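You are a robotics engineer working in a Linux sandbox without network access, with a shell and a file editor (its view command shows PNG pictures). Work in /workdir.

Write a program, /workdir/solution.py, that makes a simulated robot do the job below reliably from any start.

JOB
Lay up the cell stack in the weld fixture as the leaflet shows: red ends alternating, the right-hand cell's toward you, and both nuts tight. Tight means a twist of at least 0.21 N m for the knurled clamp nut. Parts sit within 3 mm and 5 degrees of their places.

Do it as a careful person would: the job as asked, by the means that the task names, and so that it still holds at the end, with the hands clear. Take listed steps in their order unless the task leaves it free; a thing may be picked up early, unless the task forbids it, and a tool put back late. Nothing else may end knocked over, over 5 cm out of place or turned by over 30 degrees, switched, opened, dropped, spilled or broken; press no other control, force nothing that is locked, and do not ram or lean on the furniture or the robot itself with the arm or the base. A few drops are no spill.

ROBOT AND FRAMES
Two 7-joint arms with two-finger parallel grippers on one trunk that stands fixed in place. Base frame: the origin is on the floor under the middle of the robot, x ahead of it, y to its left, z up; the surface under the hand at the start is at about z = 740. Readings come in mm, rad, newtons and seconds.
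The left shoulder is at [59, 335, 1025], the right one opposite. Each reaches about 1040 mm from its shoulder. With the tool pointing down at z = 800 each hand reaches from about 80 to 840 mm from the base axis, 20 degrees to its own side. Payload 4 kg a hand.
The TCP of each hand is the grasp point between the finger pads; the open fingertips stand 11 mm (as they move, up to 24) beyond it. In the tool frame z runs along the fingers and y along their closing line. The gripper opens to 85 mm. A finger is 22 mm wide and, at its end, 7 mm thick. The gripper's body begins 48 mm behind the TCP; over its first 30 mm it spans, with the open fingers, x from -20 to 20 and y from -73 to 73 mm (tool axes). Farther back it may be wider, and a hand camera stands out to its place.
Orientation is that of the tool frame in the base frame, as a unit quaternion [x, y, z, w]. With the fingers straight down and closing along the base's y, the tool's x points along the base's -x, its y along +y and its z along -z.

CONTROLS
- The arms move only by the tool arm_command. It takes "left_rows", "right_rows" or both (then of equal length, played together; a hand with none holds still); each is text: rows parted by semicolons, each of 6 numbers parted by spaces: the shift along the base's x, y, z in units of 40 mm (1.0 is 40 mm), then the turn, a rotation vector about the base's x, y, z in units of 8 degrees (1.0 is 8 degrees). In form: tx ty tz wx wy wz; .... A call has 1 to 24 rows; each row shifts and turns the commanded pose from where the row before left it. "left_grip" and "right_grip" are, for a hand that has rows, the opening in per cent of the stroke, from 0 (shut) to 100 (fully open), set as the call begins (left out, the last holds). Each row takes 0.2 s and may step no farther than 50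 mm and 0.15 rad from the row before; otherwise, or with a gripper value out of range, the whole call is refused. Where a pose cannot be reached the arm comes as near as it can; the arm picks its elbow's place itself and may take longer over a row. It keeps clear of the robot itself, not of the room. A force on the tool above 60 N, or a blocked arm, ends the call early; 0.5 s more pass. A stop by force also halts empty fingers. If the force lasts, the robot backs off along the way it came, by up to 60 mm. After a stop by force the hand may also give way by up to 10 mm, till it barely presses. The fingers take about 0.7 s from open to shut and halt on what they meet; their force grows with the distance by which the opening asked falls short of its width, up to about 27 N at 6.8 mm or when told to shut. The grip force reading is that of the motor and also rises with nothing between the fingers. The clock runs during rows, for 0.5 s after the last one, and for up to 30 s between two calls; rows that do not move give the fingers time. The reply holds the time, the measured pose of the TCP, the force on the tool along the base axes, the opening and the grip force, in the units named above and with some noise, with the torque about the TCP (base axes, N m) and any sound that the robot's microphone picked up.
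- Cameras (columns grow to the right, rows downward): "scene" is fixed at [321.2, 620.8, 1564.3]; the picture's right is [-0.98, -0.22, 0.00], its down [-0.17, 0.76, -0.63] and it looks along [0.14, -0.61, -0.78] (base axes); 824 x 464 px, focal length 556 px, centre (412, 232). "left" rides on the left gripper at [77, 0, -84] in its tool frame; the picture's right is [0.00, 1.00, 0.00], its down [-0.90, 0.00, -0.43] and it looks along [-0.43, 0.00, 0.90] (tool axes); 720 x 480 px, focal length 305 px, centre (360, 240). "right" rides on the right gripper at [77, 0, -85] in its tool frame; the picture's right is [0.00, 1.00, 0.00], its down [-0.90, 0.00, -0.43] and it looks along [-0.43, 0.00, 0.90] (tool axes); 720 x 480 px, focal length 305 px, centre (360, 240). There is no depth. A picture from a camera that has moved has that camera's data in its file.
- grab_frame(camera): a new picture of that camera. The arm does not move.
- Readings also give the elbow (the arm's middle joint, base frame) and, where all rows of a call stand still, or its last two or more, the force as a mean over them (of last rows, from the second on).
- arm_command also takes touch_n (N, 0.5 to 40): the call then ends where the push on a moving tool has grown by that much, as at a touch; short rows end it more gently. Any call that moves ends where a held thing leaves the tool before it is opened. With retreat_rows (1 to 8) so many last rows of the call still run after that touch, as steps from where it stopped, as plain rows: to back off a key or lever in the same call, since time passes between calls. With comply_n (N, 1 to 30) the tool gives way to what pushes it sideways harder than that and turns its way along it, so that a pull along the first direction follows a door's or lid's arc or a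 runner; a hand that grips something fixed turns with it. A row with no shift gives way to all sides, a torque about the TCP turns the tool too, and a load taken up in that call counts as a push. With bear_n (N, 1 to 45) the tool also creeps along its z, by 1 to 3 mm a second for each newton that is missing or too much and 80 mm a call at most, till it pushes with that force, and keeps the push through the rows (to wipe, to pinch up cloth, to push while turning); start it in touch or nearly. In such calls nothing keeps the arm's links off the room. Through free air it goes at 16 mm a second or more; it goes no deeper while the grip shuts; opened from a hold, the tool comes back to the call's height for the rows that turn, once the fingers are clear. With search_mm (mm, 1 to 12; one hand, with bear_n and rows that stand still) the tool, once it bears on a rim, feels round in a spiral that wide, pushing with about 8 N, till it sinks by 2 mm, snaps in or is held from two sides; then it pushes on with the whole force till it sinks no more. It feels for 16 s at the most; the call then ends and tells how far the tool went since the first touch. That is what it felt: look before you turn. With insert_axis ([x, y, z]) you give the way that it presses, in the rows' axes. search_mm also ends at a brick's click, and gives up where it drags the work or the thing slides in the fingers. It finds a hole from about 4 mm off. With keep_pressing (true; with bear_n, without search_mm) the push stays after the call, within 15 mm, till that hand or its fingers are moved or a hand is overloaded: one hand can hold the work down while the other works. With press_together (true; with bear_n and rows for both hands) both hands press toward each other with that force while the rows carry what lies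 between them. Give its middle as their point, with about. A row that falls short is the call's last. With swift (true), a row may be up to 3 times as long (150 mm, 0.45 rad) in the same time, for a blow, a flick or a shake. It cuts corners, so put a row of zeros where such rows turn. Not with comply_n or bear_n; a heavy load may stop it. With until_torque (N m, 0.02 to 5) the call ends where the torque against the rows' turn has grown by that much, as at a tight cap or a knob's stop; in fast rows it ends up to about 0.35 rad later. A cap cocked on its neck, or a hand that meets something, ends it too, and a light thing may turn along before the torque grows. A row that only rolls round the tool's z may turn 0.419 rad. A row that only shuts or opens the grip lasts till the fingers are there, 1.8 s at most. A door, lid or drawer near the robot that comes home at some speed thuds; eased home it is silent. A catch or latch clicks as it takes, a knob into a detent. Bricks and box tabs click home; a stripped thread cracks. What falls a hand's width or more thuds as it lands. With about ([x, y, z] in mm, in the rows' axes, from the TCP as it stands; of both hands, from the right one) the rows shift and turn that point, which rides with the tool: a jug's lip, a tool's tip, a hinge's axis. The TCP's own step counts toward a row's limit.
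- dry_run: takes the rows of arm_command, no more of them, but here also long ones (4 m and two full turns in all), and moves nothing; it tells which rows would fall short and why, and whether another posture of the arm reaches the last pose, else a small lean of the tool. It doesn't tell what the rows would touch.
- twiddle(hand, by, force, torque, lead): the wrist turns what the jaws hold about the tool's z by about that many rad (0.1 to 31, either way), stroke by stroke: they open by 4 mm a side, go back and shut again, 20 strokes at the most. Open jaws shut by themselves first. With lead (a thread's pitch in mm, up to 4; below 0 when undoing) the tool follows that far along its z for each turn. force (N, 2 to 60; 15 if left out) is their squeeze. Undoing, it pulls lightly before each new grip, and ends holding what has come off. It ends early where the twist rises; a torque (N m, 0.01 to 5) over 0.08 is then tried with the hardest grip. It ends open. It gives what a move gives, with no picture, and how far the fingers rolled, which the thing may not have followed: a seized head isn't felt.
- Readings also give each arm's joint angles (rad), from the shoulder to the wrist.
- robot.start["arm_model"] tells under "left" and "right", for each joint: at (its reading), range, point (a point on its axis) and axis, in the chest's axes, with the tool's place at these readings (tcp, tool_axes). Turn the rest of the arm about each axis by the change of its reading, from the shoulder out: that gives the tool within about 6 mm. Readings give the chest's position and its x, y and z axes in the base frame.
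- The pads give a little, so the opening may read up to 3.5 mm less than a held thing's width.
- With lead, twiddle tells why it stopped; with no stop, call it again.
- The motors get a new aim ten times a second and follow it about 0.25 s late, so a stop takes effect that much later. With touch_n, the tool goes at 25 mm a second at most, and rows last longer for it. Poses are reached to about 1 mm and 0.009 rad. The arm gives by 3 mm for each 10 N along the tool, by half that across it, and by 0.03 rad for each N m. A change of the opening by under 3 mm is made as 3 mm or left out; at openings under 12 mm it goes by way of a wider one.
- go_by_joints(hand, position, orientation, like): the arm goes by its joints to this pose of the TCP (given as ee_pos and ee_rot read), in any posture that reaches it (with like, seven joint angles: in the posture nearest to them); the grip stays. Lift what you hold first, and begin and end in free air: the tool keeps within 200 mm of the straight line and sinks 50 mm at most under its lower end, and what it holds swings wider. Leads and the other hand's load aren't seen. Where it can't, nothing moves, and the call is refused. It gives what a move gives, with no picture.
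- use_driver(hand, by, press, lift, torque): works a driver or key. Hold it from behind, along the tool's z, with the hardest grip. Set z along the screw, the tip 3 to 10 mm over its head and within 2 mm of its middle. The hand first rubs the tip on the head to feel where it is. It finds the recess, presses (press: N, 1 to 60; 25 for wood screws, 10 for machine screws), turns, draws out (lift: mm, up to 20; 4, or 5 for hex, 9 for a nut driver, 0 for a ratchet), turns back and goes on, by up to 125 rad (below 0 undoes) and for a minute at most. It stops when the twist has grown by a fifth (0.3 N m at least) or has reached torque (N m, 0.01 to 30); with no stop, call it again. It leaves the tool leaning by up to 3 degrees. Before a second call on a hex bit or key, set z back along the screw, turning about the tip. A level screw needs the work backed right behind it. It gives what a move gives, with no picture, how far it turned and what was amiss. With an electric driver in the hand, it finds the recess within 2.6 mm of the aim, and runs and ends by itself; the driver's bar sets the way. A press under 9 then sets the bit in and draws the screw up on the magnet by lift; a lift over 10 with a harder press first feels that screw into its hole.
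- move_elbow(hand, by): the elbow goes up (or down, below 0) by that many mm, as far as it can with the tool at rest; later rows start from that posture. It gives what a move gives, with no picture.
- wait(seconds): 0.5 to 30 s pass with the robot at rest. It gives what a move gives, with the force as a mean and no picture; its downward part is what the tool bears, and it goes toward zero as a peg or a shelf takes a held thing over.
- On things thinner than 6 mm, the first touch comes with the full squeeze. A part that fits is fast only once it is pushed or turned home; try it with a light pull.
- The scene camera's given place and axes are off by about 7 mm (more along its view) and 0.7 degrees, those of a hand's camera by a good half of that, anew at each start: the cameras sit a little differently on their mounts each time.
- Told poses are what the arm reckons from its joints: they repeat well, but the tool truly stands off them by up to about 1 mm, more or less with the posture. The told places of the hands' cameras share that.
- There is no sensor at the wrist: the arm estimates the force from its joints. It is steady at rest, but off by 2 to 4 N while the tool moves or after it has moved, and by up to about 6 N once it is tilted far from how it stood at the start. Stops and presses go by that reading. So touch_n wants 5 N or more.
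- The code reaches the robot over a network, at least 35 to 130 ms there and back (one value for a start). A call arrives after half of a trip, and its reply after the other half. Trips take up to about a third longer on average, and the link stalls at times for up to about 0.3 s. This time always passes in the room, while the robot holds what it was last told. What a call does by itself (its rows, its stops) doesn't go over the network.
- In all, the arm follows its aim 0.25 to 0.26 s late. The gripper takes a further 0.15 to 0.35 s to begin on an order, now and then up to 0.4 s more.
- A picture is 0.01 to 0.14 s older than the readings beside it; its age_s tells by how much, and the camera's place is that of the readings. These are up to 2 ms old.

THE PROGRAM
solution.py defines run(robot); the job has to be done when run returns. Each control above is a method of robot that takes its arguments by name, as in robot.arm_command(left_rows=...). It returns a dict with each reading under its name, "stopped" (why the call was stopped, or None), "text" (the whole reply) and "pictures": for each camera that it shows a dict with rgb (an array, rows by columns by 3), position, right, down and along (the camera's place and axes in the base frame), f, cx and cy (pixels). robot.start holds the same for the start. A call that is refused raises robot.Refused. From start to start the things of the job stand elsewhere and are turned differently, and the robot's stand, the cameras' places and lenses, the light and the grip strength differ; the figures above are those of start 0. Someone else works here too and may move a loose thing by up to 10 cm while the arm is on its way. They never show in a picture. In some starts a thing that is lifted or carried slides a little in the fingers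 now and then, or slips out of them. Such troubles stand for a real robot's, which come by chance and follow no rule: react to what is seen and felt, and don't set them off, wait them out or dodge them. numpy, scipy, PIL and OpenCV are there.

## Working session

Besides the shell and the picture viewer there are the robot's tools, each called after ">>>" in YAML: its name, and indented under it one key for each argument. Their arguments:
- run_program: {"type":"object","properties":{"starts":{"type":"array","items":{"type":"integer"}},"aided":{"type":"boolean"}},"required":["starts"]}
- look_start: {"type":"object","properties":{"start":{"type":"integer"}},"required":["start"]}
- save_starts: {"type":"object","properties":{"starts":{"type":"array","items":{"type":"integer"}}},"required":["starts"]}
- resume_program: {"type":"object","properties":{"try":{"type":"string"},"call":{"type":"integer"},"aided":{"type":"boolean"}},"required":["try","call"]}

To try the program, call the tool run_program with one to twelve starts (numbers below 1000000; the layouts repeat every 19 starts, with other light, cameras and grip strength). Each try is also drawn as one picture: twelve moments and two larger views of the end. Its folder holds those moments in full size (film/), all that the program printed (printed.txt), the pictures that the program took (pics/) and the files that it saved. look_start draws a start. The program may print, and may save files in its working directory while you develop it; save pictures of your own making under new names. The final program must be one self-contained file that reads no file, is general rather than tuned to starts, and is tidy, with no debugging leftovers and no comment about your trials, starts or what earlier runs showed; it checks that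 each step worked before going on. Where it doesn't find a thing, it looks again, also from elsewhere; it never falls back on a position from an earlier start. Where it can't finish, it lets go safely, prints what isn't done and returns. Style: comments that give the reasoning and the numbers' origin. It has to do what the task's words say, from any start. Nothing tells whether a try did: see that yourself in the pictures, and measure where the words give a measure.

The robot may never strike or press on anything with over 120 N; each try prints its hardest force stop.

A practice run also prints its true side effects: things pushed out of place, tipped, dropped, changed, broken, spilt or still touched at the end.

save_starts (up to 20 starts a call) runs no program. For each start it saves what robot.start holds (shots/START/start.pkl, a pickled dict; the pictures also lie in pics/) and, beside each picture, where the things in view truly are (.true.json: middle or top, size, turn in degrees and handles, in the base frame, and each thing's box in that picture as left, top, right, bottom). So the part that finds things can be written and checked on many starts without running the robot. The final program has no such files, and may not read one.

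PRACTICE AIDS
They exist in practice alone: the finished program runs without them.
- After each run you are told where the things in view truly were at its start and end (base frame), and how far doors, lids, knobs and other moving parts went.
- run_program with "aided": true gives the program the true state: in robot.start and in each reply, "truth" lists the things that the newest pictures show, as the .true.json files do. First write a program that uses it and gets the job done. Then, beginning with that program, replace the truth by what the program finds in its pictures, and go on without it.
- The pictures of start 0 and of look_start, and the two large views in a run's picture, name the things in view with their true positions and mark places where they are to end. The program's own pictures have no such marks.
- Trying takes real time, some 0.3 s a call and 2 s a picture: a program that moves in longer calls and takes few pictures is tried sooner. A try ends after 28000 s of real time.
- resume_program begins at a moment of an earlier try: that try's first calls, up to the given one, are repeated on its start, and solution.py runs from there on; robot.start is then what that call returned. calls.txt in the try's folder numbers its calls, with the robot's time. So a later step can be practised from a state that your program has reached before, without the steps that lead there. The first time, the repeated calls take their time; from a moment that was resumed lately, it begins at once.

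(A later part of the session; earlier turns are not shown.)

```bash
cd /workdir/dev; cat p70_plan.py p65_fallen.py
```

```text
# ---------------------------------------------------------------- the leaflet's steps

class Place:
    """Where a thing belongs. entry: how far it slides down its guides; thread: how far it is
    screwed down after that."""

    def __init__(self, name, kind, at, entry, yaw=0, thread=0.0):
        self.name, self.kind, self.pose, self.entry, self.thread = name, kind, pose(at, yaw), entry, thread
        self.move = None        # the move that has filled it

    def seats(self, T):
        """All the poses in which the thing sits right, with the fixture at T."""
        return [T @ self.pose @ pose(yaw=turn) for turn in range(0, 360, self.kind.period or 90)]


CARRIER_Z, TERMINAL_Z, NUT_Z = FLOOR + 91, FLOOR + 94.8, FLOOR + 99.5


def make_steps():
    """The leaflet's steps 2 to 6. The robot stands on the fixture's -x side, so the right-hand
    cell is the one at -y, and its red end is toward the robot at a turn of 180 degrees."""
    sides = (('left', 1), ('right', -1))
    sheets = [Place('middle separator', SEPARATOR, (0, 0, FLOOR), COMB_TOP - FLOOR)]
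    sheets += [Place(side + ' separator', SEPARATOR, (0, a * PITCH, FLOOR), COMB_TOP - FLOOR) for side, a in sides]
    sheets += [Place(side + ' plate', PLATE, (0, a * PLATE_Y, FLOOR), COMB_TOP - FLOOR) for side, a in sides]
    # The cells that have to be turned round go first, while the separators can still give way.
    cells = [Place('cell %d from the right' % (n + 1), CELL, (0, (n - 1.5) * PITCH, FLOOR), PLATE.height, 180 * (1 - n % 2))
             for n in (2, 0, 1, 3)]
    carrier = [Place('carrier', CARRIER, (0, 0, CARRIER_Z), STUD_TOP - CARRIER_Z)]
    nuts = [Place(side + ' nut', NUT, (0, a * STUD_Y, NUT_Z), 3, thread=STUD_TOP - 3 - NUT_Z) for side, a in sides]
    bars = [Place('far %s bridge' % side, BRIDGE, (TERMINAL_X, a * PITCH, TERMINAL_Z), 5) for side, a in sides]
    bars += [Place('near bridge', BRIDGE, (-TERMINAL_X, 0, TERMINAL_Z), 5),
             Place('black lug', BLACK_LUG, (-TERMINAL_X, 1.5 * PITCH, TERMINAL_Z), 5),
             Place('red lug', RED_LUG, (-TERMINAL_X, -1.5 * PITCH, TERMINAL_Z), 5)]
    return sheets, cells, carrier, nuts, bars


# ---------------------------------------------------------------- ways to hold a thing

PICK_PLAY, PUT_PLAY = 14.0, 8.0


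def opening(width, play):
    """Openings under 12 mm are reached by way of a wider one, so none is used."""
    return min(max(14.0, width + play), OPEN)


class Grasp:
    """A way to hold a thing. side is a pose on its surface, with z pointing out of it: the fingers
    close along its y and reach `depth` mm past it. lean tips the wrist toward the camera's side.
    use: 'place' if the thing can go into its place so, 'lift' if it can only be taken elsewhere
    or handed over, 'raise' if it can only be tipped upright."""

    def __init__(self, kind, side, width, depth, lean, cost, use, sink=0.0):
        self.kind, self.side, self.width, self.depth, self.lean = kind, side, width, depth, lean
        self.cost, self.use = cost, use
        self.sink = sink            # how much deeper the fingers feel for what is behind a thin edge
        self.frame = side @ pose((0, 0, -depth / 2))
        # The fingers are 22 mm wide, so with a lean it is their corner that reaches the depth.
        sine, cosine = abs(math.sin(math.radians(lean))), math.cos(math.radians(lean))
        beyond = max(0, depth / 2 - 11 * sine) / max(cosine, 1e-6)
        aside = math.copysign(max(0, 11 - depth / max(2 * sine, 1e-6)), lean)
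        self.pose = self.frame @ pose(pitch=-lean) @ DOWN @ pose((-aside, 0, beyond - fingertip(width)))
        self.out = self.pose[:3, :3].T @ side[:3, 2]        # away from the thing, in the tool frame
        self.way = [pose(self.out * (depth + 8)), np.eye(4)]

    def hooked(self, sign):
        """The same for a thing that only just fits between the fingers: tilted by 10 degrees, one
        finger comes down beside it and pushes it along, while the other is lowered behind it."""
        tip = np.array([0, sign * OPEN / 2, fingertip(OPEN)])
        tilted = pose(tip, roll=10 * sign) @ pose(-tip)
        grasp = copy.copy(self)
        grasp.way = [shifted(tilted, self.out * (self.depth + 8) + 4 * sign * Y), shifted(tilted, 4 * sign * Y),
                     shifted(tilted, -sign * Y), pose(-4 * sign * Y)]
        return grasp


def top_grasps(kind, sides, depths, best_lean, x=0.0, leans=range(-48, 49, 6)):
    """From above. sides: the turn of the fingers, and the thing's width there. A bridge's block
    is held well enough across its corners to be taken out of a tight spot."""
    return [Grasp(kind, pose((x, 0, kind.height), yaw), width, depth, lean,
                  abs(lean - best_lean) / 12 + (lean / 25) ** 4 + depths.index(depth) + abs(x) / 20 + 3 * askew,
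                  'lift' if askew or abs(x) > 35 else 'place')
            for yaw, width in sides for askew in [kind is BRIDGE and yaw % 90 > 0] for depth in depths for lean in leans]


def rim_grasps(kind, width, depth):
    """By its faces, anywhere round the rim of a sheet or a cell."""
    half, leans = kind.boxes[0][1][0], range(-45, 46, 15)
    grasps = [grasp for x in (-60, -32, 32, 60) for grasp in top_grasps(kind, ((0, width), (180, width)), (depth,), 0, x, leans)]
    sides = [(pose((x, 0, 0), roll=180), x) for x in (-60, -32, 0, 32, 60)]
    sides += [(pose((a * half, 0, kind.height / 2 + z), pitch=90 * a), half) for a in (-1, 1) for z in (-24, 0, 24)]
    return grasps + [Grasp(kind, side @ pose(yaw=yaw), width, depth, lean, abs(x) / 20 + (lean / 40) ** 2, 'lift')
                     for side, x in sides for yaw in (0, 180) for lean in leans]


def edge_grasps(kind, width, thickness):
    """Across a sheet that lies on its face, with the fingertips 1.5 mm short of what it lies on,
    or, where it lies hollow, past it."""
    grasps = []
    for a, x, yaw, lean in itertools.product((-1, 1), range(-48, 49, 16), (0, 180), range(-30, 31, 10)):
        side = pose((x, a * thickness / 2, kind.height / 2), roll=-90 * a) @ pose(yaw=yaw)
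        cost = 2 + abs(x) / 25
        grasps.append(Grasp(kind, side, width, thickness - 1.5, lean, cost + abs(lean) / 4, 'lift', 6 * (thickness < 5)))
        grasps += [Grasp(kind, side, width, thickness + abs(lean) / 3, lean, cost + abs(lean) / 20, 'lift')] * (lean != 0)
    return grasps if width < OPEN - 4 else [grasp.hooked(sign) for grasp in grasps for sign in (-1, 1)]


def terminal_grasps():
    """A lying cell is too wide for the hand, but a terminal stands out by 3 mm, which is enough to
    raise it by. The more the tool leans, the more of the pads' side edges bears on it."""
    return [Grasp(CELL, pose((a * TERMINAL_X, 0, 94.2), yaw) @ pose((math.copysign(7, lean), 0, 0)), 20, 2.2, lean,
                  (90 - abs(lean)) / 15, 'raise', 2.5)
            for a in (-1, 1) for yaw in (90, 270) for lean in (-88, -75, -60, -45, 45, 60, 75, 88)]


ROUND = range(0, 360, 30)
GRASPS = {SEPARATOR: top_grasps(SEPARATOR, ((0, 3), (180, 3)), (22,), 18),
          PLATE: top_grasps(PLATE, ((0, 8), (180, 8)), (19.5, 11.5), 18),
          CELL: top_grasps(CELL, ((0, 26), (180, 26)), (14,), 12),
          CARRIER: top_grasps(CARRIER, ((90, 22), (270, 22)), (14,), 0),
          NUT: top_grasps(NUT, [(yaw, 30) for yaw in ROUND], (11.5,), 0),
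          BRIDGE: top_grasps(BRIDGE, [(yaw, norm(np.abs(pose(yaw=yaw)[:2, 1]) @ (24, 16))) for yaw in ROUND], (12.5,), 0),
          RED_LUG: top_grasps(RED_LUG, [(yaw, 15.5) for yaw in ROUND], (14.7,), 0),
          BLACK_LUG: top_grasps(BLACK_LUG, [(yaw, 15.5) for yaw in ROUND], (14.7,), 0)}
# Further ones for things that have fallen.
RESCUES = {SEPARATOR: rim_grasps(SEPARATOR, 3, 18) + edge_grasps(SEPARATOR, 80, 3),
           PLATE: rim_grasps(PLATE, 8, 18) + edge_grasps(PLATE, 84, 8),
           CELL: rim_grasps(CELL, 26, 26) + terminal_grasps(),
           BRIDGE: [Grasp(BRIDGE, pose(yaw=yaw, roll=180), 52, 12, lean, 0, 'lift') for yaw in (0, 180) for lean in range(-48, 49, 12)]}


def strain(hand, T, kind):
    """A cost for coming near the end of the arm's reach or of its last joint's range."""
    slack = hand.slack(T, kind.mass)
    turn = hand.turn_left(T) if slack >= 0 else -90
    if turn < -10:
        return math.inf
    return max(0, 2 - slack / 20) + max(0, 2 - turn / 8) + abs(hand.numbers(T)[5]) / 600


def clearance(poses, widths, obstacles):
    """The least room that the gripper has at these poses and openings; none if it is in the bench."""
    boxes = solids([(make_gripper(width), T) for T in poses for width in widths])
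    return gap(boxes, obstacles, 10.0) if bounds(boxes)[0][:, 2].min() > BENCH_Z - 1 else 0


def crowding(room):
    return math.inf if room < 1.0 else max(0, 8 - room) / 3


def pick_pose(hand, grasp, T):
    """A far thing may be taken a little askew; the fingers square it up as they shut."""
    return hand.in_reach(T @ grasp.pose, carry(T, grasp.frame[:3, 3]), grasp.kind.mass, 8)


def pick_costs(hands, bench, thing, obstacles):
    """What it costs to take up a thing, for each hand and grasp that can."""
    kind, T, costs = thing.kind, thing.pose, {}
    for hand, grasp in itertools.product(hands, GRASPS[kind] + RESCUES.get(kind, []) * thing.fallen):
        tool = T @ grasp.pose
        if tool[2, 2] > 0.1 or hand.slack(tool, kind.mass) < -45:
            continue
        tool = pick_pose(hand, grasp, T)
        cost = grasp.cost + strain(hand, tool, kind) + norm(turn_of(inv(tool) @ T @ grasp.pose))
        cost += sum(5 for snag in bench.snags if norm(snag[:3, 3] - tool[:3, 3]) < 15 and abs(snag[:3, 1] @ tool[:3, 1]) > 0.8)
        widths = grasp.width, opening(grasp.width, PICK_PLAY)
        room = clearance([tool], widths, obstacles) if cost < math.inf else 0
        if thing.fallen and room >= 1:
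            way = [tool @ step for step in grasp.way]
            above = [shifted(way[0], z * Z) for z in range(0, 140, 20)]
            room = min(room, clearance(way + above, widths[1:], obstacles), 4 * clearance(above, widths[1:], solids([(kind, T)])))
            cost += 4 * (1 + tool[2, 2]) ** 2
        if room >= 1:
            costs[hand, grasp] = cost + crowding(room)
    return costs


def put_costs(holds, T, entry, obstacles, short=0.0):
    """The same for setting a thing down at T, or letting it go so many mm short of that."""
    costs = {}
    for hand, grasp in holds:
        tool = T @ grasp.pose
        cost = strain(hand, shifted(tool, (entry + 15) * Z), grasp.kind) if tool[2, 2] < -0.4 else math.inf
        if cost < math.inf:
            cost += crowding(clearance([shifted(tool, short * Z)], (grasp.width, opening(grasp.width, PUT_PLAY)), obstacles))
        if cost < math.inf:
            costs[hand, grasp] = cost
    return costs


def place_costs(holds, place, fixture, obstacles):
    """For each hand and grasp: (the cost of filling a place, the thing's pose there)."""
    # A nut is spun down about the tool's axis, and the wrist needs room to turn.
    holds = [(hand, grasp) for hand, grasp in holds if grasp.use == 'place' and not (place.kind is NUT and grasp.lean)]
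    ways = {}
    for T in place.seats(shifted(fixture, place.thread * Z)):
        for (hand, grasp), cost in put_costs(holds, T, place.entry, obstacles, 20 * (place.kind is CELL)).items():
            if place.kind is NUT:
                cost += (170 - hand.turn_left(T @ grasp.pose)) / 40
            ways.setdefault((hand, grasp), []).append((cost, T))
    return ways


# ---------------------------------------------------------------- ways to move a thing

class Move:
    """A hand takes a thing from its origin to a goal: its place, a free spot, or, with relay,
    the other hand, which then takes it to its place."""

    def __init__(self, cost, hand, grasp, thing, goal, place=None, relay=False):
        self.cost, self.hand, self.grasp, self.thing = cost, hand, grasp, thing
        self.goal, self.place, self.relay, self.rescue = goal, place, relay, thing.fallen
        self.origin = thing.pose        # where it is put down if the move can't be finished


AWKWARD = 7.0       # an easy move costs 0 to 3


class Planner:
    """The moves that there are for one thing, as the bench stands."""

    def __init__(self, hands, bench, thing):
        self.hands, self.bench, self.thing, self.kind = hands, bench, thing, thing.kind
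        self.fixture = bench.of(FIXTURE)[0].pose
        self.obstacles = solids(bench.others(thing))
        self.picks = pick_costs(hands, bench, thing, self.obstacles) if thing.loose else {}
        self.lifts = {hold: cost for hold, cost in self.picks.items() if hold[1].use != 'raise'}

    def is_free(self, place):
        """Whether no other thing has fallen into a place or across the way to it."""
        way = solids([(self.kind, shifted(place.seats(self.fixture)[0], z * Z)) for z in (0, place.entry)])
        return all(gap(way, solids([(thing.kind, thing.pose)])) > 0
                   for thing in self.bench.things if thing.fallen and thing is not self.thing)

    def direct(self, place):
        """To its place in one go, with no more turning on the way than is needed."""
        return [Move(self.picks[hand, grasp] + cost + abs(turn) / 150, hand, grasp, self.thing, T, place)
                for (hand, grasp), ways in place_costs(self.picks, place, self.fixture, self.obstacles).items() if self.is_free(place)
                for cost, T in ways for turn in [hand.numbers(T @ grasp.pose)[5] - hand.numbers(self.thing.pose @ grasp.pose)[5]]]

    def indirect(self, place):
        return self.staging(place) + (self.rolling() + self.raising() + self.relays(place) if self.thing.fallen else [])

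    def free_spots(self, rest):
        """Poses on bare mat with room round them, those nearest to the fixture's front first."""
        low, high = bounds(solids([(self.kind, rest)]))
        low, high = low.min(0) - 12, high.max(0) + 12
        foot = np.array(list(itertools.product(np.arange(low[0], high[0] + 4, 5), np.arange(low[1], high[1] + 4, 5), [0])))
        places = carry(self.fixture, list(itertools.product(range(-300, 61, 20), range(-400, 501, 20), [0])))
        places = places[np.argsort(np.linalg.norm(places - carry(self.fixture, (-190, 0, 0)), axis=1))]
        yaws = range(0, 360 if tilt_of(self.thing.pose) > 8 else self.kind.period or 90, 90)
        bare = np.array([self.bench.is_bare(places[:, None] + carry(pose(yaw=yaw), foot)).all(1) for yaw in yaws])
        for i, j in zip(*np.nonzero(bare.T)):
            T = pose(places[i], yaws[j]) @ rest
            if gap(solids([(self.kind, T)]), self.obstacles) > 20:
                yield T

    def staging(self, place):
        """Upright onto a free spot, from which it can go to its place. Sheets don't stand by themselves."""
        finals = place_costs(list(itertools.product(self.hands, GRASPS[self.kind])), place, self.fixture, self.obstacles)
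        moves, spots = [], 0
        for T in itertools.islice(self.free_spots(np.eye(4)), 200 * bool(self.lifts and finals and self.kind not in SHEETS)):
            puts = put_costs(self.lifts, T, 0, self.obstacles)
            again = pick_costs(self.hands, self.bench, Thing(self.kind, T), self.obstacles) if puts else {}
            rest = min((again[hold] + cost for hold in again for cost, _ in finals.get(hold, ())), default=None)
            if rest is not None:
                moves += [Move(self.picks[hold] + cost + rest, *hold, self.thing, T) for hold, cost in puts.items()]
                spots += 1
                if spots == 12:
                    break
        return moves

    def rolling(self):
        """A bridge that lies on its back is first laid on its side."""
        rests = [pose((0, 0, 12), pitch=a * 90) for a in (-1, 1)] * (self.kind is BRIDGE and tilt_of(self.thing.pose) > 110)
        return [Move(self.picks[hold] + cost, *hold, self.thing, T) for rest in rests
                for T in itertools.islice(self.free_spots(rest), 12) for hold, cost in put_costs(self.lifts, T, 0, self.obstacles).items()]

    def raising(self):
        """A lying cell is tipped up about the lower edge of its foot."""
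        moves = []
        for (hand, grasp), cost in self.picks.items():
            arc = rising(self.thing.pose) if grasp.use == 'raise' else ()
            if arc and gap(solids([(CELL, T) for T in arc[3:]]), self.obstacles) > -2:
                tools = [T @ grasp.pose for T in arc] + [arc[-1] @ grasp.pose @ pose((0, 0, -40))]
                cost += max(strain(hand, T, CELL) for T in tools) + crowding(clearance(tools, (34,), self.obstacles))
                if cost < math.inf:
                    moves.append(Move(cost + 3, hand, grasp, self.thing, arc[-1]))
        return moves

    def takings(self, taker, place):
        """The second halves of a hand-over: the best few moves with each of the three grips along the top."""
        grasps = [grasp for grasp in GRASPS[self.kind] + RESCUES[self.kind] if grasp.lean in (-30, -15, 0, 12, 15, 24, 30)]
        moves = [Move(cost + grasp.cost, taker, grasp, self.thing, T, place) for (_, grasp), ways
                 in place_costs([(taker, grasp) for grasp in grasps], place, self.fixture, self.obstacles).items()
                 for cost, T in [min(ways, key=lambda way: way[0])]]
        return sorted(moves, key=lambda move: move.cost)

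    def meetings(self, giver, hold, width, takings):
        """(cost, the thing's pose, taking) for handing it over above the fixture. Both tools lean
        alike, each with its wrist on its own side."""
        found, grip = [], solids([(make_gripper(w), hold @ pose((0, 0, -z))) for w, z in ((width, 0), (OPEN, 0), (OPEN, 40))])
        for taking in takings:
            grasp = taking.grasp
            room = gap(solids([(make_gripper(grasp.width + 20), grasp.pose @ pose((0, 0, -z))) for z in (0, 30)]), grip, 15)
            a, b = hold[:3, 2], grasp.pose[:3, 2]
            if room < 4 or a @ b > 0.7:
                continue
            left, up = unit(b - a) * giver.sign, -unit(a + b + 1e-3 * np.cross(a, X))
            up = unit(up - left * (up @ left))
            level = np.eye(4)
            level[:3, :3] = np.cross(left, up), left, up
            for yaw, pitch in itertools.product((0, -25, 25), (0, -20, -40)):
                T = pose((self.fixture[0, 3] - 30, 0, CLEAR_Z + 90), yaw, pitch) @ level @ pose(-self.kind.height / 2 * Z)
                cost = strain(giver, T @ hold, self.kind) + strain(taking.hand, T @ grasp.pose, self.kind)
                if cost < math.inf:
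                    found.append((cost + taking.cost + (15 - room) / 5 + (abs(yaw) + abs(pitch + 20)) / 40, T, taking))
        return sorted(found, key=lambda one: one[0])

    def relays(self, place):
        """To the other hand, which can take it as it has to be held for its place."""
        moves = []
        for giver, taker in (self.hands, self.hands[::-1]) if self.kind in (*SHEETS, CELL) and self.is_free(place) else ():
            grasps = sorted((grasp for hand, grasp in self.lifts if hand is giver), key=lambda grasp: self.picks[giver, grasp])
            takings = self.takings(taker, place) if grasps else []
            for grasp in grasps[:12]:
                moves += [Move(self.picks[giver, grasp] + cost + 2, giver, grasp, self.thing, T, place, relay=True)
                          for cost, T, _ in self.meetings(giver, grasp.pose, grasp.width, takings)[:1]]
        return moves

    def refuge(self, hand, grasp, otherwise):
        """Where it can be put down from a grasp: in a free slot of its rack, or on the mat any way up."""
        slots = [thing.pose @ pose((0, y, RACK_FLOOR), yaw) for thing in self.bench.things if thing.kind in RACKS
                 for y, _, kind in thing.kind.slots if kind is self.kind for yaw in (0, 180)]
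        rests = [pose(roll=roll) for roll in (0, 90, -90)[self.kind in SHEETS:]]
        rests = [shifted(T, -bounds(solids([(self.kind, T)]))[0][:, 2].min() * Z) for T in rests]
        for T in itertools.chain(slots, *[itertools.islice(self.free_spots(rest), 24) for rest in rests]):
            if gap(solids([(self.kind, T)]), self.obstacles) > -1 and put_costs([(hand, grasp)], T, 30, self.obstacles):
                return T
        return otherwise

    def way_out(self, grasp):
        """A first step, straight up or toward the hand, after which the thing can rise freely."""
        T = self.thing.pose
        steps = [40 * unit(Z + share * (T @ grasp.side)[:3, 2]) for share in (0, 0.5, 2)]
        return max(steps, key=lambda step: min(-1, gap(solids([(self.kind, shifted(T, by)) for by in (
            step / 4, step / 2, step, step + 30 * Z, step + 60 * Z)]), self.obstacles)))


def rising(T):
    """The poses of a lying cell as it is tipped upright, or none if its foot's edge isn't level."""
    edge = min(carry(T, [(0, y, 0) for y in (-13, 13)]), key=lambda point: point[2])
    if abs(T[2, 0]) > 0.1 or not 30 < tilt_of(T) < 100:
        return []
    turn = unit(np.cross(T[:3, 2], Z)) * tilt_of(T)
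    return [nudge([*edge, *turn * share]) @ shifted(T, -edge) for share in np.linspace(0, 1, 16)]


def hemmed_in(hands, bench, fixture, places):
    """The low things that will be much harder to get at once the stack stands beside them."""
    stack = [(place.kind, place.seats(fixture)[0]) for place in places if place.kind in (PLATE, CELL, CARRIER)]
    for thing in [thing for kind in (NUT, *BUSBARS) for thing in bench.loose(kind)]:
        now = bench.others(thing)
        later = stack + [(kind, T) for kind, T in now if kind not in (*SHEETS, CELL, CARRIER)]
        costs = [min(pick_costs(hands, bench, thing, solids(some)).values(), default=99) for some in (now, later)]
        log("  hemmed?", thing.kind.name, costs) if costs[1] > 4 else 0  # dbg
        if costs[1] > costs[0] + 2.5:
            yield thing


# ---------------------------------------------------------------- finding a thing that has fallen

class Clues:
    """What one picture says about a missing thing. A pixel of one of its colours counts 1 for
    it, but only 0.2 if what is known to be there has that colour too; any other counts -1."""

    def __init__(self, view, colours, bench):
        grid = np.stack(np.meshgrid(*[np.arange(1, n, 3) for n in view.size]), -1)
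        eye, rays = view.camera[:3, 3], view.rays(grid.reshape(-1, 2))
        bare = bench.is_bare(view.on_plane(grid.reshape(-1, 2), BENCH_Z))
        depths = [np.where(bare, 1e4, 2e4), np.where(bare, 2e4, 1e4)]
        depths += [kind.meets(carry(inv(T), eye), rays @ T[:3, :3], 1.5) for kind, T in bench.others()]
        owner, self.depth = (np.float32(one).reshape(grid.shape[:2]).repeat(3, 0).repeat(3, 1)[:view.size[1], :view.size[0]]
                             for one in (np.argmin(depths, 0), np.min(depths, 0)))
        known = np.zeros_like(view.open)
        # Where the mat has not been seen, there may be any dull thing.
        for n, names in enumerate([('bench',), ('grey', 'dark')] + [kind.colours for kind, _ in bench.others()]):
            known = np.where(owner == n, np.max([view.colour(name) for name in names], 0), known)
        self.worth = np.float32([(view.colour(name) / 255 * (2 - 0.8 * known / 255) - 1) * view.open for name in colours])
        # As a picture, the clues show the thing's outline and little else.
        self.view = copy.copy(view)
        self.view.image = cv2.GaussianBlur(np.maximum(self.worth.max(0), 0.2) * 100, (0, 0), 1)[..., None].repeat(3, 2)

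    def at(self, points, colours):
        """The worth of points that have the colours of these numbers; 0 where they are hidden."""
        view = self.view
        seen = points @ np.float32(view.back[:3, :3].T) + np.float32(view.back[:3, 3])
        column, row = ((seen[..., i] / np.maximum(seen[..., 2], 1) * view.f + view.centre[i] + 0.5).astype(np.int32) for i in (0, 1))
        shown = (column > 0) & (column < view.size[0]) & (row > 0) & (row < view.size[1])
        column, row = column * shown, row * shown
        return self.worth[colours, row, column] * (shown & (seen[..., 2] < self.depth[row, column] + 4))


def cover(clues, kind, places, turns, strict):
    """For each pose (of the thing's middle), the worth of the picture area that its skin covers,
    with what speaks against it counted so many times."""
    colours, points, normals = (np.array(part) for part in zip(*kind.skin))
    colours = np.array([kind.colours.index(name) for name in colours])
    skin = np.float32(points - kind.height / 2 * Z) @ np.float32(turns.inv().as_matrix()) + np.float32(places[:, None])
    total = -strict * np.clip((BENCH_Z - skin[..., 2]) / 4, 0, 1).mean(1)
    for one in clues:
        sight, worth = one.view.camera[:3, 3] - places, one.at(skin, colours)
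        area = np.maximum(turns.inv().apply(sight) @ normals.T, 0) / np.linalg.norm(sight, axis=1, keepdims=True)
        total = total + (np.where(worth < 0, strict * worth, worth) * area).mean(1) / len(clues)
    return total


def fallen_guesses(clues, kind, near, radius):
    """Poses of any tilt at which a thing covers the most clues, best first. They are climbed
    toward from many random ones, set where the pictures agree on one of its colours."""
    chance = np.random.default_rng(0)
    places = near + chance.uniform((-radius, -radius, 2), (radius, radius, 130), (int(4 * radius ** 2), 3))
    votes = np.max([sum(one.at(np.float32(places), n) for one in clues) for n in range(len(kind.colours))], 0)
    places = np.tile(places[np.argsort(-votes)[:300]], (20, 1))
    turns = Rotation.random(len(places), chance)
    scores, size = cover(clues, kind, places, turns, 0.5), max(np.abs(point).max() for _, point, _ in kind.skin)
    for count, strict in zip(np.geomspace(400, 20, 30).astype(int), np.geomspace(0.5, 3, 30)):
        # Each pose is replaced by the best of a family of its own, which lie at all sorts of distances.
        family = np.argsort(-scores)[:count, None].repeat(2400 // count, 1)
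        steps = np.geomspace(0.25, 0.005, family.size)[chance.permutation(family.size), None]
        steps[::family.shape[1]] = 0
        places = places[family.ravel()] + chance.normal(0, 0.7 * size, (family.size, 3)) * steps
        turns = Rotation.from_rotvec(chance.normal(0, 1, (family.size, 3)) * steps) * turns[family.ravel()]
        scores = cover(clues, kind, places, turns, strict)
        best = scores.reshape(family.shape).argmax(1) + np.arange(count) * family.shape[1]
        places, turns, scores = places[best], turns[best], scores[best]
    return [nudge([*places[n], *turns[n].as_rotvec(degrees=True)]) @ pose(-kind.height / 2 * Z) for n in np.argsort(-scores)]


def tumbled_fit(views, kind, T, reach, others):
    """Fits a thing that may lie any way. Gives its pose and the share of its edges that are met."""
    middle = T @ pose((0, 0, kind.height / 2))
    turn = reach * (1 if kind.height > 24 else 4)
    T, _ = settle(views, kind, T, (reach, reach, reach, turn, turn, turn if kind.period else 1e-3), reach, others, middle)
    return T, edges_met(views, kind, T, others)


def fallen_sighting(views, kind, bench, near, radius):
    """The likeliest sighting of a missing thing that may lie any way: its score, and the thing."""
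    clues, fits = [Clues(view, kind.colours, bench) for view in views], [(0, np.eye(4))]
    for start in fallen_guesses(clues, kind, near, radius)[:8]:
        for T in (start, tumbled_fit([one.view for one in clues], kind, start, kind.height / 7, bench.others())[0]):
            T, edges = tumbled_fit(views, kind, T, 3, bench.others())
            middle = carry(T, [(0, 0, kind.height / 2)])
            worth = cover(clues, kind, middle, Rotation.from_matrix(T[None, :3, :3]), 1)[0]
            log('    ', round(edges, 2), round(worth, 2), bench.has_room(kind, T), show(T @ pose((0, 0, kind.height / 2)))) if VERBOSE else 0  # dbg
            if bench.has_room(kind, T) and worth > 0:
                fits.append((edges * worth ** 0.25, T))
    score, T = max(fits, key=lambda one: one[0])
    # Sheets and nuts are the same either way up.
    thing = Thing(kind, T @ pose((0, 0, kind.height), roll=180) if kind in (*SHEETS, NUT) and T[2, 2] < 0 else T)
    thing.views = views
    return score, thing


def hunches(views, kind, bench):
    """The three spots on the bench over which the pictures agree best on a missing thing's colour."""
    votes = np.zeros((3, *bench.bare.shape), np.float32)
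    for view in views:
        clues = Clues(view, kind.colours[:1], bench)
        votes += [clues.at(np.float32(bench.GRID[:, :, 0] + z * Z), 0) for z in (10, 30, 60)]
    votes = cv2.GaussianBlur(np.maximum(votes.max(0), 0), (0, 0), kind.height / 25)
    for _ in range(3):
        spot = bench.GRID[np.unravel_index(votes.argmax(), votes.shape)][0]
        votes[np.linalg.norm(bench.GRID[:, :, 0] - spot, axis=2) < 120] = 0
        yield spot
```

```bash
cd /workdir/dev; cat p60_bench.py p90_dbg.py x_drop.py
```

```text
# ---------------------------------------------------------------- what is where

def settle(views, kind, T, spread, reach, others=(), about=None):
    """Fits a thing's pose to the edges that lie within so many mm of it in some pictures. spread
    tells how far it may shift and turn in the frame `about` (its top, unless given). Gives the
    pose and, for each picture, the share of its visible edges that are met."""
    about = T @ pose((0, 0, kind.height)) if about is None else about
    rest = inv(about) @ T
    pixels = max(3.0, reach * views[-1].f / norm(about[:3, 3] - views[-1].camera[:3, 3]))
    reaches = np.geomspace(pixels, 2, 2 + int(math.log2(pixels / 1.5)))
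    x, met = fit(lambda x: [(view, kind, about @ nudge(x) @ rest, others) for view in views], spread, reaches)
    return about @ nudge(x) @ rest, np.array([m.sum() / (len(m) + 5) for m in met])


def calibrate(views, T):
    """From pictures of the fixture at about T, taken from three sides with the fingers open:
    the errors of camera and fingers, the fixture's pose, and how well the edges are met."""
    pads, unmasked = make_open_pads(), copy.copy(views[0])
    unmasked.open = np.ones_like(unmasked.open)

    def scene(x, with_pads):
        for view in (*views, unmasked):
            view.correct(np.r_[x[:9], 0, 0, 0])
        return ([(view, FIXTURE, T @ nudge(x[9:]), ()) for view in views]
                + [(unmasked, pads, unmasked.tool, ())] * with_pads)

    # The fingers are so near that they only come within reach of the fit in its second part.
    spread = (4, 4, 6, 0.5, 0.5, 0.5, 0.7, 0.7, 0.7, 6, 6, 1, 0.1, 0.1, 3)
    x, _ = fit(lambda x: scene(x, False), spread, (14, 8, 4))
    x, met = fit(lambda x: scene(x, True), spread, (6, 3, 2), x)
    return x[:9], T @ nudge(x[9:]), min(m.sum() / (len(m) + 5) for m in met)


def loose_spread(kind):
    """Tall things may lean in or on a rack; low ones lie flat."""
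    if kind.height > 50:
        return 5, 5, 4, 2.5, 1.5, 5
    return 4, 4, 1.5, 0.3, 0.3, 15 if kind.period else 1e-3


def known_spread(kind):
    """Once a thing has been measured from several sides, a single picture may move it along the
    bench but hardly up, nor pitch it."""
    return np.array(loose_spread(kind)) * (1, 1, 0.12, 1, 0.2, 1)


def best_fit(views, kind, starts, others, spread=loose_spread):
    """The best of the fits of a loose thing from some starting poses, and its score."""
    fits = [settle(views, kind, T, spread(kind), 6, others) for T in starts]
    return max(((T, met.mean()) for T, met in fits), key=lambda one: one[1])


def edge_match(view, kind, T, others=()):
    """The share of a thing's edges that are met, with a short edge counting like a long one."""
    edges = Edges(view, kind, T, 2, others)
    return edges.met(view, T) @ edges.weights / (edges.weights.sum() + 1)


def edges_met(views, kind, T, others):
    """The share of a thing's edge points that are met, over several pictures."""
    met = np.concatenate([Edges(view, kind, T, 2, others).met(view, T) for view in views])
    return met.sum() / (len(met) + 10)


def held_pose(view, kind, T, frame):
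    """The pose of a thing between the fingers, which was at T unless it has slid. The pads leave
    it free to shift and to pitch in the x-z plane of `frame`, and a round thing to turn."""
    turn = 3 if kind in LUGS else 0.3
    about = T @ frame
    kept = settle([view], kind, T, (0.7, 0.3, 0.7, 0.2, 0.4, turn), 1.2, (), about)[0]
    fits = [(edge_match(view, kind, kept) + 0.08, kept)]
    for z in (-2, -5, -8):
        start = about @ pose((0, 0, z))
        slid = settle([view], kind, start @ inv(frame), (0.7, 0.3, 3, 0.2, 1, turn), 3, (), start)[0]
        change = inv(about) @ slid @ frame
        fits.append((edge_match(view, kind, slid) - norm(change[:3, 3]) / 200 - norm(turn_of(change)) / 100 - (change[2, 3] > 0.5), slid))
    log('  held', ['%.2f' % s for s, _ in fits], show(inv(about) @ max(fits[1:], key=lambda one: one[0])[1] @ frame))  # dbg
    return max(fits, key=lambda one: one[0])[1]


def sightings(view, kind, others):
    """Things of a kind in one picture, as (score, pose). True ones score 0.55 to 0.8 where they
    are seen well, look-alikes up to 0.4."""
    # Between two turns that are tried, the farthest patch moves by about 6 mm.
    radius = max(np.abs(points[:, :2]).max() for _, points in kind.patches)
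    yaws = np.linspace(0, kind.period, max(1, math.ceil(kind.period * radius / 340)), endpoint=False)
    foot = BENCH_Z + RACK_FLOOR * {SEPARATOR: 1, PLATE: 1, CELL: 0.6}.get(kind, 0)      # a cell may be out of its rack
    found = []
    for _, T in guesses(view, kind, foot, yaws, kind.count + 2):
        # A lug's foot is nearly square, so colours can't tell its turn.
        turns = (0, 45, 90, 135) if kind in (RED_LUG, BLACK_LUG) else (0,)
        T, edges = best_fit([view], kind, [T @ pose(yaw=turn) for turn in turns], others)
        found.append((edges * colour_at(view, kind, T), T))
    return found


class Thing:
    def __init__(self, kind, T, loose=True):
        self.kind, self.pose, self.loose = kind, T, loose
        self.views = []         # the pictures in which it was last measured closely

    @property
    def fallen(self):
        """Whether it is loose, and neither stands on the mat nor in or on the edge of a rack."""
        return self.loose and bool(tilt_of(self.pose) > 8 or self.pose[2, 3] > BENCH_Z + RACK_FLOOR + 5)

    @property
    def middle(self):
        return carry(self.pose, (0, 0, self.kind.height / 2))

    @property
    def top(self):
        return carry(self.pose, (0, 0, self.kind.height))


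class Bench:
    """All that is known to stand on the bench, and where its mat has been seen bare."""

    GRID = np.stack(np.meshgrid(np.arange(150, 1050, 4.0), np.arange(-700, 700, 4.0), [BENCH_Z], indexing='ij'), -1)

    def __init__(self):
        self.things = []
        self.lost = {}          # for each kind, where one was last missed
        self.snags = []         # tool poses at which the fingers failed to get round a thing
        self.bare = np.zeros(self.GRID.shape[:2], bool)

    def of(self, kind):
        return [thing for thing in self.things if thing.kind is kind]

    def loose(self, kind):
        return [thing for thing in self.of(kind) if thing.loose]

    def forget(self, thing):
        self.things.remove(thing)
        self.lost[thing.kind] = np.r_[thing.middle[:2], BENCH_Z]

    def others(self, but=None):
        return [(thing.kind, thing.pose) for thing in self.things if thing is not but]

    def is_bare(self, points):
        """Which of these points lie over mat that has been seen."""
        index = np.round((points[..., :2] - self.GRID[0, 0, 0, :2]) / 4).astype(int)
        index = np.clip(index, 0, np.array(self.bare.shape) - 1)
        return self.bare[index[..., 0], index[..., 1]]

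    def add_rack(self, rack, views):
        """Tries a rack wherever two or more things would stand in its slots."""
        starts = [pose((*thing.pose[:2, 3], BENCH_Z), yaw_of(thing.pose)) @ pose((0, -y, 0))
                  for y, _, kind in rack.slots for thing in self.of(kind)]
        fits = []
        for n, T in enumerate(starts):
            if sum(norm(other[:3, 3] - T[:3, 3]) < 8 for other in starts[n:]) == 2:
                fits.append(settle(views, rack, T, (3, 2, 1e-3, 1e-3, 1e-3, 1), 4, self.others()))
        log('  rack', [(round(e.sum(), 1), show(inv(self.things[0].pose) @ T)) for T, e in fits])  # dbg
        if fits:
            self.things.append(Thing(rack, max(fits, key=lambda one: one[1].sum())[0], loose=False))

    def add_leaflet(self, fixture):
        """The leaflet stands where its foot best fills the gap in the mat behind the fixture."""
        def points(xs, ys):
            return np.array(list(itertools.product(xs, ys, [0])), float)

        places = carry(fixture, points(range(120, 340, 4), range(-150, 150, 8)))
        inside = points((6, 40), range(-205, 206, 10))
        outside = np.r_[points([-4], range(-205, 206, 10)), points(range(5, 60, 5), (-222, 222))]
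        fits = []
        for yaw in np.arange(-20, 20.1, 1.5):
            shares = [self.is_bare(places[:, None] + carry(pose(yaw=yaw), some)).mean(1) for some in (outside, inside)]
            score = shares[0] - shares[1]
            fits.append((score.max(), yaw, score.argmax()))
        _, yaw, best = max(fits)
        self.things.append(Thing(LEAFLET, pose(places[best], yaw), loose=False))

    def judges(self, view, thing):
        """Whether a picture would have to show a thing well, if it is still there."""
        points = carry(thing.pose, np.concatenate([points for _, points in thing.kind.patches]))
        shown = view.shows(points, 5)
        for shape, T in self.others(thing):
            shown &= ~shape.hides(carry(inv(T), view.camera[:3, 3]), carry(inv(T), points), 1.0)
        return shown.mean() > 0.9 and view.looks_down_on(thing.top, 40)

    def refit(self, views, thing, spread=loose_spread):
        """A tall thing's foot is easily taken for an edge of its rack, so upright is tried too."""
        upright = pose(thing.top - thing.kind.height * Z, yaw_of(thing.pose))
        starts = [thing.pose, upright] if tilt_of(thing.pose) > 1 else [thing.pose]
        return best_fit(views, thing.kind, starts, self.others(thing), spread)

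    def check(self, view, thing, sure=True):
        """Measures a thing that is within a few mm of where it was, or else forgets it."""
        T, edges = self.refit([view], thing, known_spread)
        if edges * colour_at(view, thing.kind, T, alone=True) < 0.3:
            log('  FORGET', thing.kind.name, show(thing.pose), edges, colour_at(view, thing.kind, T, True))  # dbg
            self.forget(thing)
        elif sure or norm(thing.top - carry(T, (0, 0, thing.kind.height))) > 3:
            thing.pose = T

    def seated(self, thing, seat, proud):
        """Measures a thing that should be at its seat, but may stand up to so many mm proud of it.
        The job allows 3 mm and 5 degrees; a nut has to be down to within its last turn."""
        kind, views = thing.kind, thing.views
        spread = (2, 1.5, 3, 1, 1.5, 3 if kind.period else 1e-3) if kind is not NUT else (0.5, 0.5, 3, 0.3, 0.3, 1e-3)
        fits = [settle(views, kind, shifted(seat, z * Z), spread, 3, self.others(thing))
                for z in np.arange(0, min(proud, 30) + 1, 4)]
        T, edges = max(fits, key=lambda one: one[1].mean())
        miss = inv(seat) @ T
        score = edges.mean() * max(colour_at(view, kind, T, alone=True) for view in views)
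        log('  seated', edges, round(score, 2), show(miss), np.array([f[1].mean() for f in fits]))  # dbg
        thing.pose = T
        if score < 0.25:
            self.forget(thing)
            return False
        return norm(miss[:2, 3]) < 2.5 and norm(turn_of(miss)) < 4.5 and miss[2, 3] < (1.2 if kind is NUT else 2.5)

    def missing(self):
        return [kind for kind in PARTS if len(self.of(kind)) < kind.count]

    def take_in(self, views):
        """Brings the record of the standing things up to date from new pictures."""
        for view in views:
            points = self.GRID[:, :, 0]
            self.bare |= ((view.read(view.colour('bench'), view.project(points)) > 127)
                          & view.looks_down_on(points, 55))
            for thing in [thing for thing in self.things if thing.loose and not thing.fallen and self.judges(view, thing)]:
                self.check(view, thing, sure=False)
        known = len(self.things)
        for kind in self.missing():
            found = [one for view in views for one in sightings(view, kind, self.others())]
            for score, T in sorted(found, key=lambda one: -one[0]):
                if score > 0.48 and len(self.of(kind)) < kind.count and self.has_room(kind, T):
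                    self.things.append(Thing(kind, T))
        # One picture leaves depth and lean rather open; several from different sides don't.
        for thing in self.things[known:]:
            some = [view for view in views if view.shows(thing.top) and view.looks_down_on(thing.top, 55)]
            thing.pose = self.refit(some or views, thing)[0]
            edges = edges_met(some or views, thing.kind, thing.pose, self.others(thing))
            log('  new', thing.kind.name, show(thing.pose), round(edges, 2))  # dbg
            if edges < 0.35 or thing.fallen:
                self.forget(thing)

    def has_room(self, kind, T):
        """A new thing can't be inside a known one, nor be a second sighting of it. The leaflet
        may have given way."""
        top = carry(T, (0, 0, kind.height))
        return (all(norm(thing.top - top) > 20 for thing in self.of(kind))
                and gap(solids([(kind, T)]), solids([one for one in self.others() if one[0] is not LEAFLET])) > -5)


import pickle, sys, time  # dbg
np.set_printoptions(precision=2, suppress=True, linewidth=200)
CALLS = [0, 0.0]
LOG, FITS, NOTES, PICS = [], [], [], [0, None]
def log(*a):
    if LOG: print('[%d %.0fs]' % tuple(CALLS), *a, file=LOG[0], flush=True)
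    else: print('[%d %.0fs]' % tuple(CALLS), *a)
_i0, _c0, _s0 = View.__init__, View.correct, settle
def _vinit(s, p, w, e): s.raw = (dict({k: v for k, v in p.items() if k != 'rgb'}, n=p.get('n', PICS[0])), w); s.truth = PICS[1]; _i0(s, p, w, e)
def _vcorr(s, e): s.err = np.array(e); _c0(s, e)
View.__init__, View.correct = _vinit, _vcorr
def settle(views, kind, T, spread, reach, others=(), about=None):
    out = _s0(views, kind, T, spread, reach, others, about); f = sys._getframe(1)
    while f.f_code.co_name in ('best_fit', 'refit', '<listcomp>', '<genexpr>'): f = f.f_back
    if LOG and f.f_code.co_name != 'sightings':
        FITS.append(dict(call=CALLS[0], by=f.f_code.co_name, views=[(*v.raw, v.err) for v in views], kind=kind.name, T=T, out=out[0], score=out[1], others=[(k.name, P) for k, P in others], about=about, spread=spread, reach=reach))
    return out
def true_near(truth, kind, T):
    c = carry(T, (0, 0, (kind.height if kind is not CELL else 95) / 2))
    some = [t for t in (truth['things'] if isinstance(truth, dict) else truth or []) if kind.name in t['name']]
    t = min(some, key=lambda t: norm(t['centre'] - c), default=None)
    return (t['centre'] - c, t['tilt'], t['yaw']) if t and norm(t['centre'] - c) < 25 else None
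def true_all(truth, kind): return [(t['centre'], t['tilt'], t['yaw']) for t in (truth['things'] if isinstance(truth, dict) else truth or []) if kind.name in t['name']]
def note(tag, move, view, **more):
    g, T = move.grasp, move.thing.pose
    NOTES.append(dict(tag=tag, call=CALLS[0], kind=g.kind.name, grasp=gshow(g), frame=g.frame, T=T, view=(*view.raw, view.err), truth=view.truth, **more))
    T = more.get('out', T); t = true_near(view.truth, g.kind, T)
    if t: log('  TRUTH', tag, 'off', (T @ g.frame)[:3, :3].T @ t[0], 'tilt', t[1], 'mine %.1f' % tilt_of(T))
def gshow(g): return '%s side %s w %.0f depth %.1f lean %d' % (g.use, np.round([*g.side[:3, 3], *Rotation.from_matrix(g.side[:3, :3]).as_rotvec(degrees=True)]).astype(int), g.width, g.depth, g.lean)
def show(T): return '(%.2f %.2f %.2f | %.2f %.2f %.2f)' % (*T[:3, 3], *Rotation.from_matrix(T[:3, :3]).as_euler('ZYX', degrees=True)[::-1])
class Recorder:
    def __init__(self, robot):
        self.robot, self.start, self.tape, self.t0 = robot, robot.start, [], time.time()
        self.tape.append(('start', {}, self.thin(robot.start)))
        if type(robot).__name__ != 'Replay': LOG.append(open('log.txt', 'w'))
    def thin(self, r):
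        r = dict(r)
        if r.get('pictures'): r['pictures'] = {c: {k: v for k, v in p.items() if k != 'rgb'} for c, p in r['pictures'].items()}
        return r
    def __getattr__(self, name):
        f = getattr(self.robot, name)
        if name == 'Refused': return f
        def call(**kw):
            try: r = f(**kw)
            except self.robot.Refused as e:
                self.tape.append((name, kw, str(e))); log('REFUSED', name, str(e)[:300]); raise
            self.tape.append((name, kw, self.thin(r))); CALLS[0] += 1; CALLS[1] = r.get('t', CALLS[1])
            if r.get('pictures'): PICS[:] = PICS[0] + 1, r.get('truth')
            extra = [l for l in r['text'].splitlines() if 'sound' in l.lower() or 'heard' in l.lower() or 'microph' in l.lower()]
            if extra or (r.get('stopped') and 'touch_n' not in kw): log('   !!', name, r.get('stopped'), extra)
            return r
        return call
    def save(self):
        if type(self.robot).__name__ != 'Replay': pickle.dump(self.tape, open('tape.pkl', 'wb')); pickle.dump(FITS, open('fits.pkl', 'wb')); pickle.dump(NOTES, open('notes.pkl', 'wb'))
        log('real time', round(time.time() - self.t0), 'cpu', round(time.process_time()))
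def state_of(job):
    things = job.bench.things
    return dict(things=[(t.kind.name, t.pose, t.loose) for t in things], bare=np.packbits(job.bench.bare),
                hands=[(h.errors, h.told_error, h.far_x, h.aim) for h in job.hands], busy=job.hands.index(job.busy),
                places=[things.index(p.move.thing) if p.move else None for p in job.places], call=CALLS[0], lost={k.name: v for k, v in job.bench.lost.items()})
def snapshot(job):
    if type(job.robot.robot).__name__ != 'Replay' and not job.busy.load:
        SNAPS[CALLS[0]] = state_of(job); pickle.dump(SNAPS, open('snaps.pkl', 'wb'))
SNAPS = {}
def restore(job, s):
    kinds = {k.name: k for k in (*PARTS, *RACKS, FIXTURE, LEAFLET)}
    for name, T, loose, *_ in s['things']:
        job.bench.things.append(Thing(kinds[name], T, loose))
    job.bench.bare = np.unpackbits(s['bare'])[:job.bench.bare.size].reshape(job.bench.bare.shape).astype(bool)
    for h, v in zip(job.hands, s['hands']): h.errors, h.told_error, h.far_x, h.aim = v
    job.busy, job.fixture = job.hands[s['busy']], job.bench.of(FIXTURE)[0]
    for p, i in zip(job.places, s['places']):
        if i is not None:
            t = job.bench.things[i]; h = job.hands[0]; g = min(GRASPS[p.kind], key=lambda g: g.cost + strain(h, t.pose @ g.pose, p.kind))
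            p.move = Move(0, h, g, t, shifted(min(p.seats(job.fixture.pose), key=lambda T: norm(turn_of(inv(T) @ t.pose))), p.thread * Z), p)
    for t in [t for t in job.bench.things if t.fallen]: job.bench.forget(t)
    for r, at in zip(RACKS, ((45.6, -260.2, 0), (35.4, 270, 0))):
        if not job.bench.of(r): job.bench.things.append(Thing(r, job.fixture.pose @ pose(at), False))
    job.bench.lost.update({kinds[k]: v for k, v in s.get('lost', {}).items()})
    job.survey = lambda: None
VERBOSE = False
# dev only: lets things fall on purpose, to practise the recovery
DROP = dict(kinds={'separator': 3, 'pressure plate': 2, 'cell': 2}, steps=2, seed=0, left=None, rng=None)
_follow, _lift, _jinit = Hand.follow, Job.lift, Job.__init__
def _jinit2(job, robot):
    _jinit(job, robot); job.steps = job.steps[:DROP['steps']]
    DROP['rng'] = np.random.default_rng(int(abs(robot.start['right_ee_pos'][0] * 1000 + robot.start['left_ee_pos'][1] * 10)) + DROP['seed'])
Job.__init__ = _jinit2
def _lift2(job, move):
    DROP['left'] = None
    if not move.rescue and DROP['kinds'].get(move.thing.kind.name, 0) > 0 and not getattr(move.thing, 'again', 0):
        DROP['kinds'][move.thing.kind.name] -= 1; DROP['left'] = int(DROP['rng'].integers(3, 24))
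    _lift(job, move)
Job.lift = _lift2
def _follow2(hand, poses, width=None):
    n = DROP['left']
    if hand.load and n is not None:
        if n < len(poses) - 1 or len(poses) > 11:
            n = min(n, len(poses) - 2); DROP['left'] = None; log('INJECT drop', hand.load.kind.name, n, len(poses))
            if n: hand.command(poses[:n + 1])
            hand.command(poses[n:n + 4], hand.width + 12); hand.grip(0)
            log('INJECT did not fall'); return
        DROP['left'] -= len(poses) - 1
    _follow(hand, poses, width)
Hand.follow = _follow2
MOST_TROUBLES = 12
```

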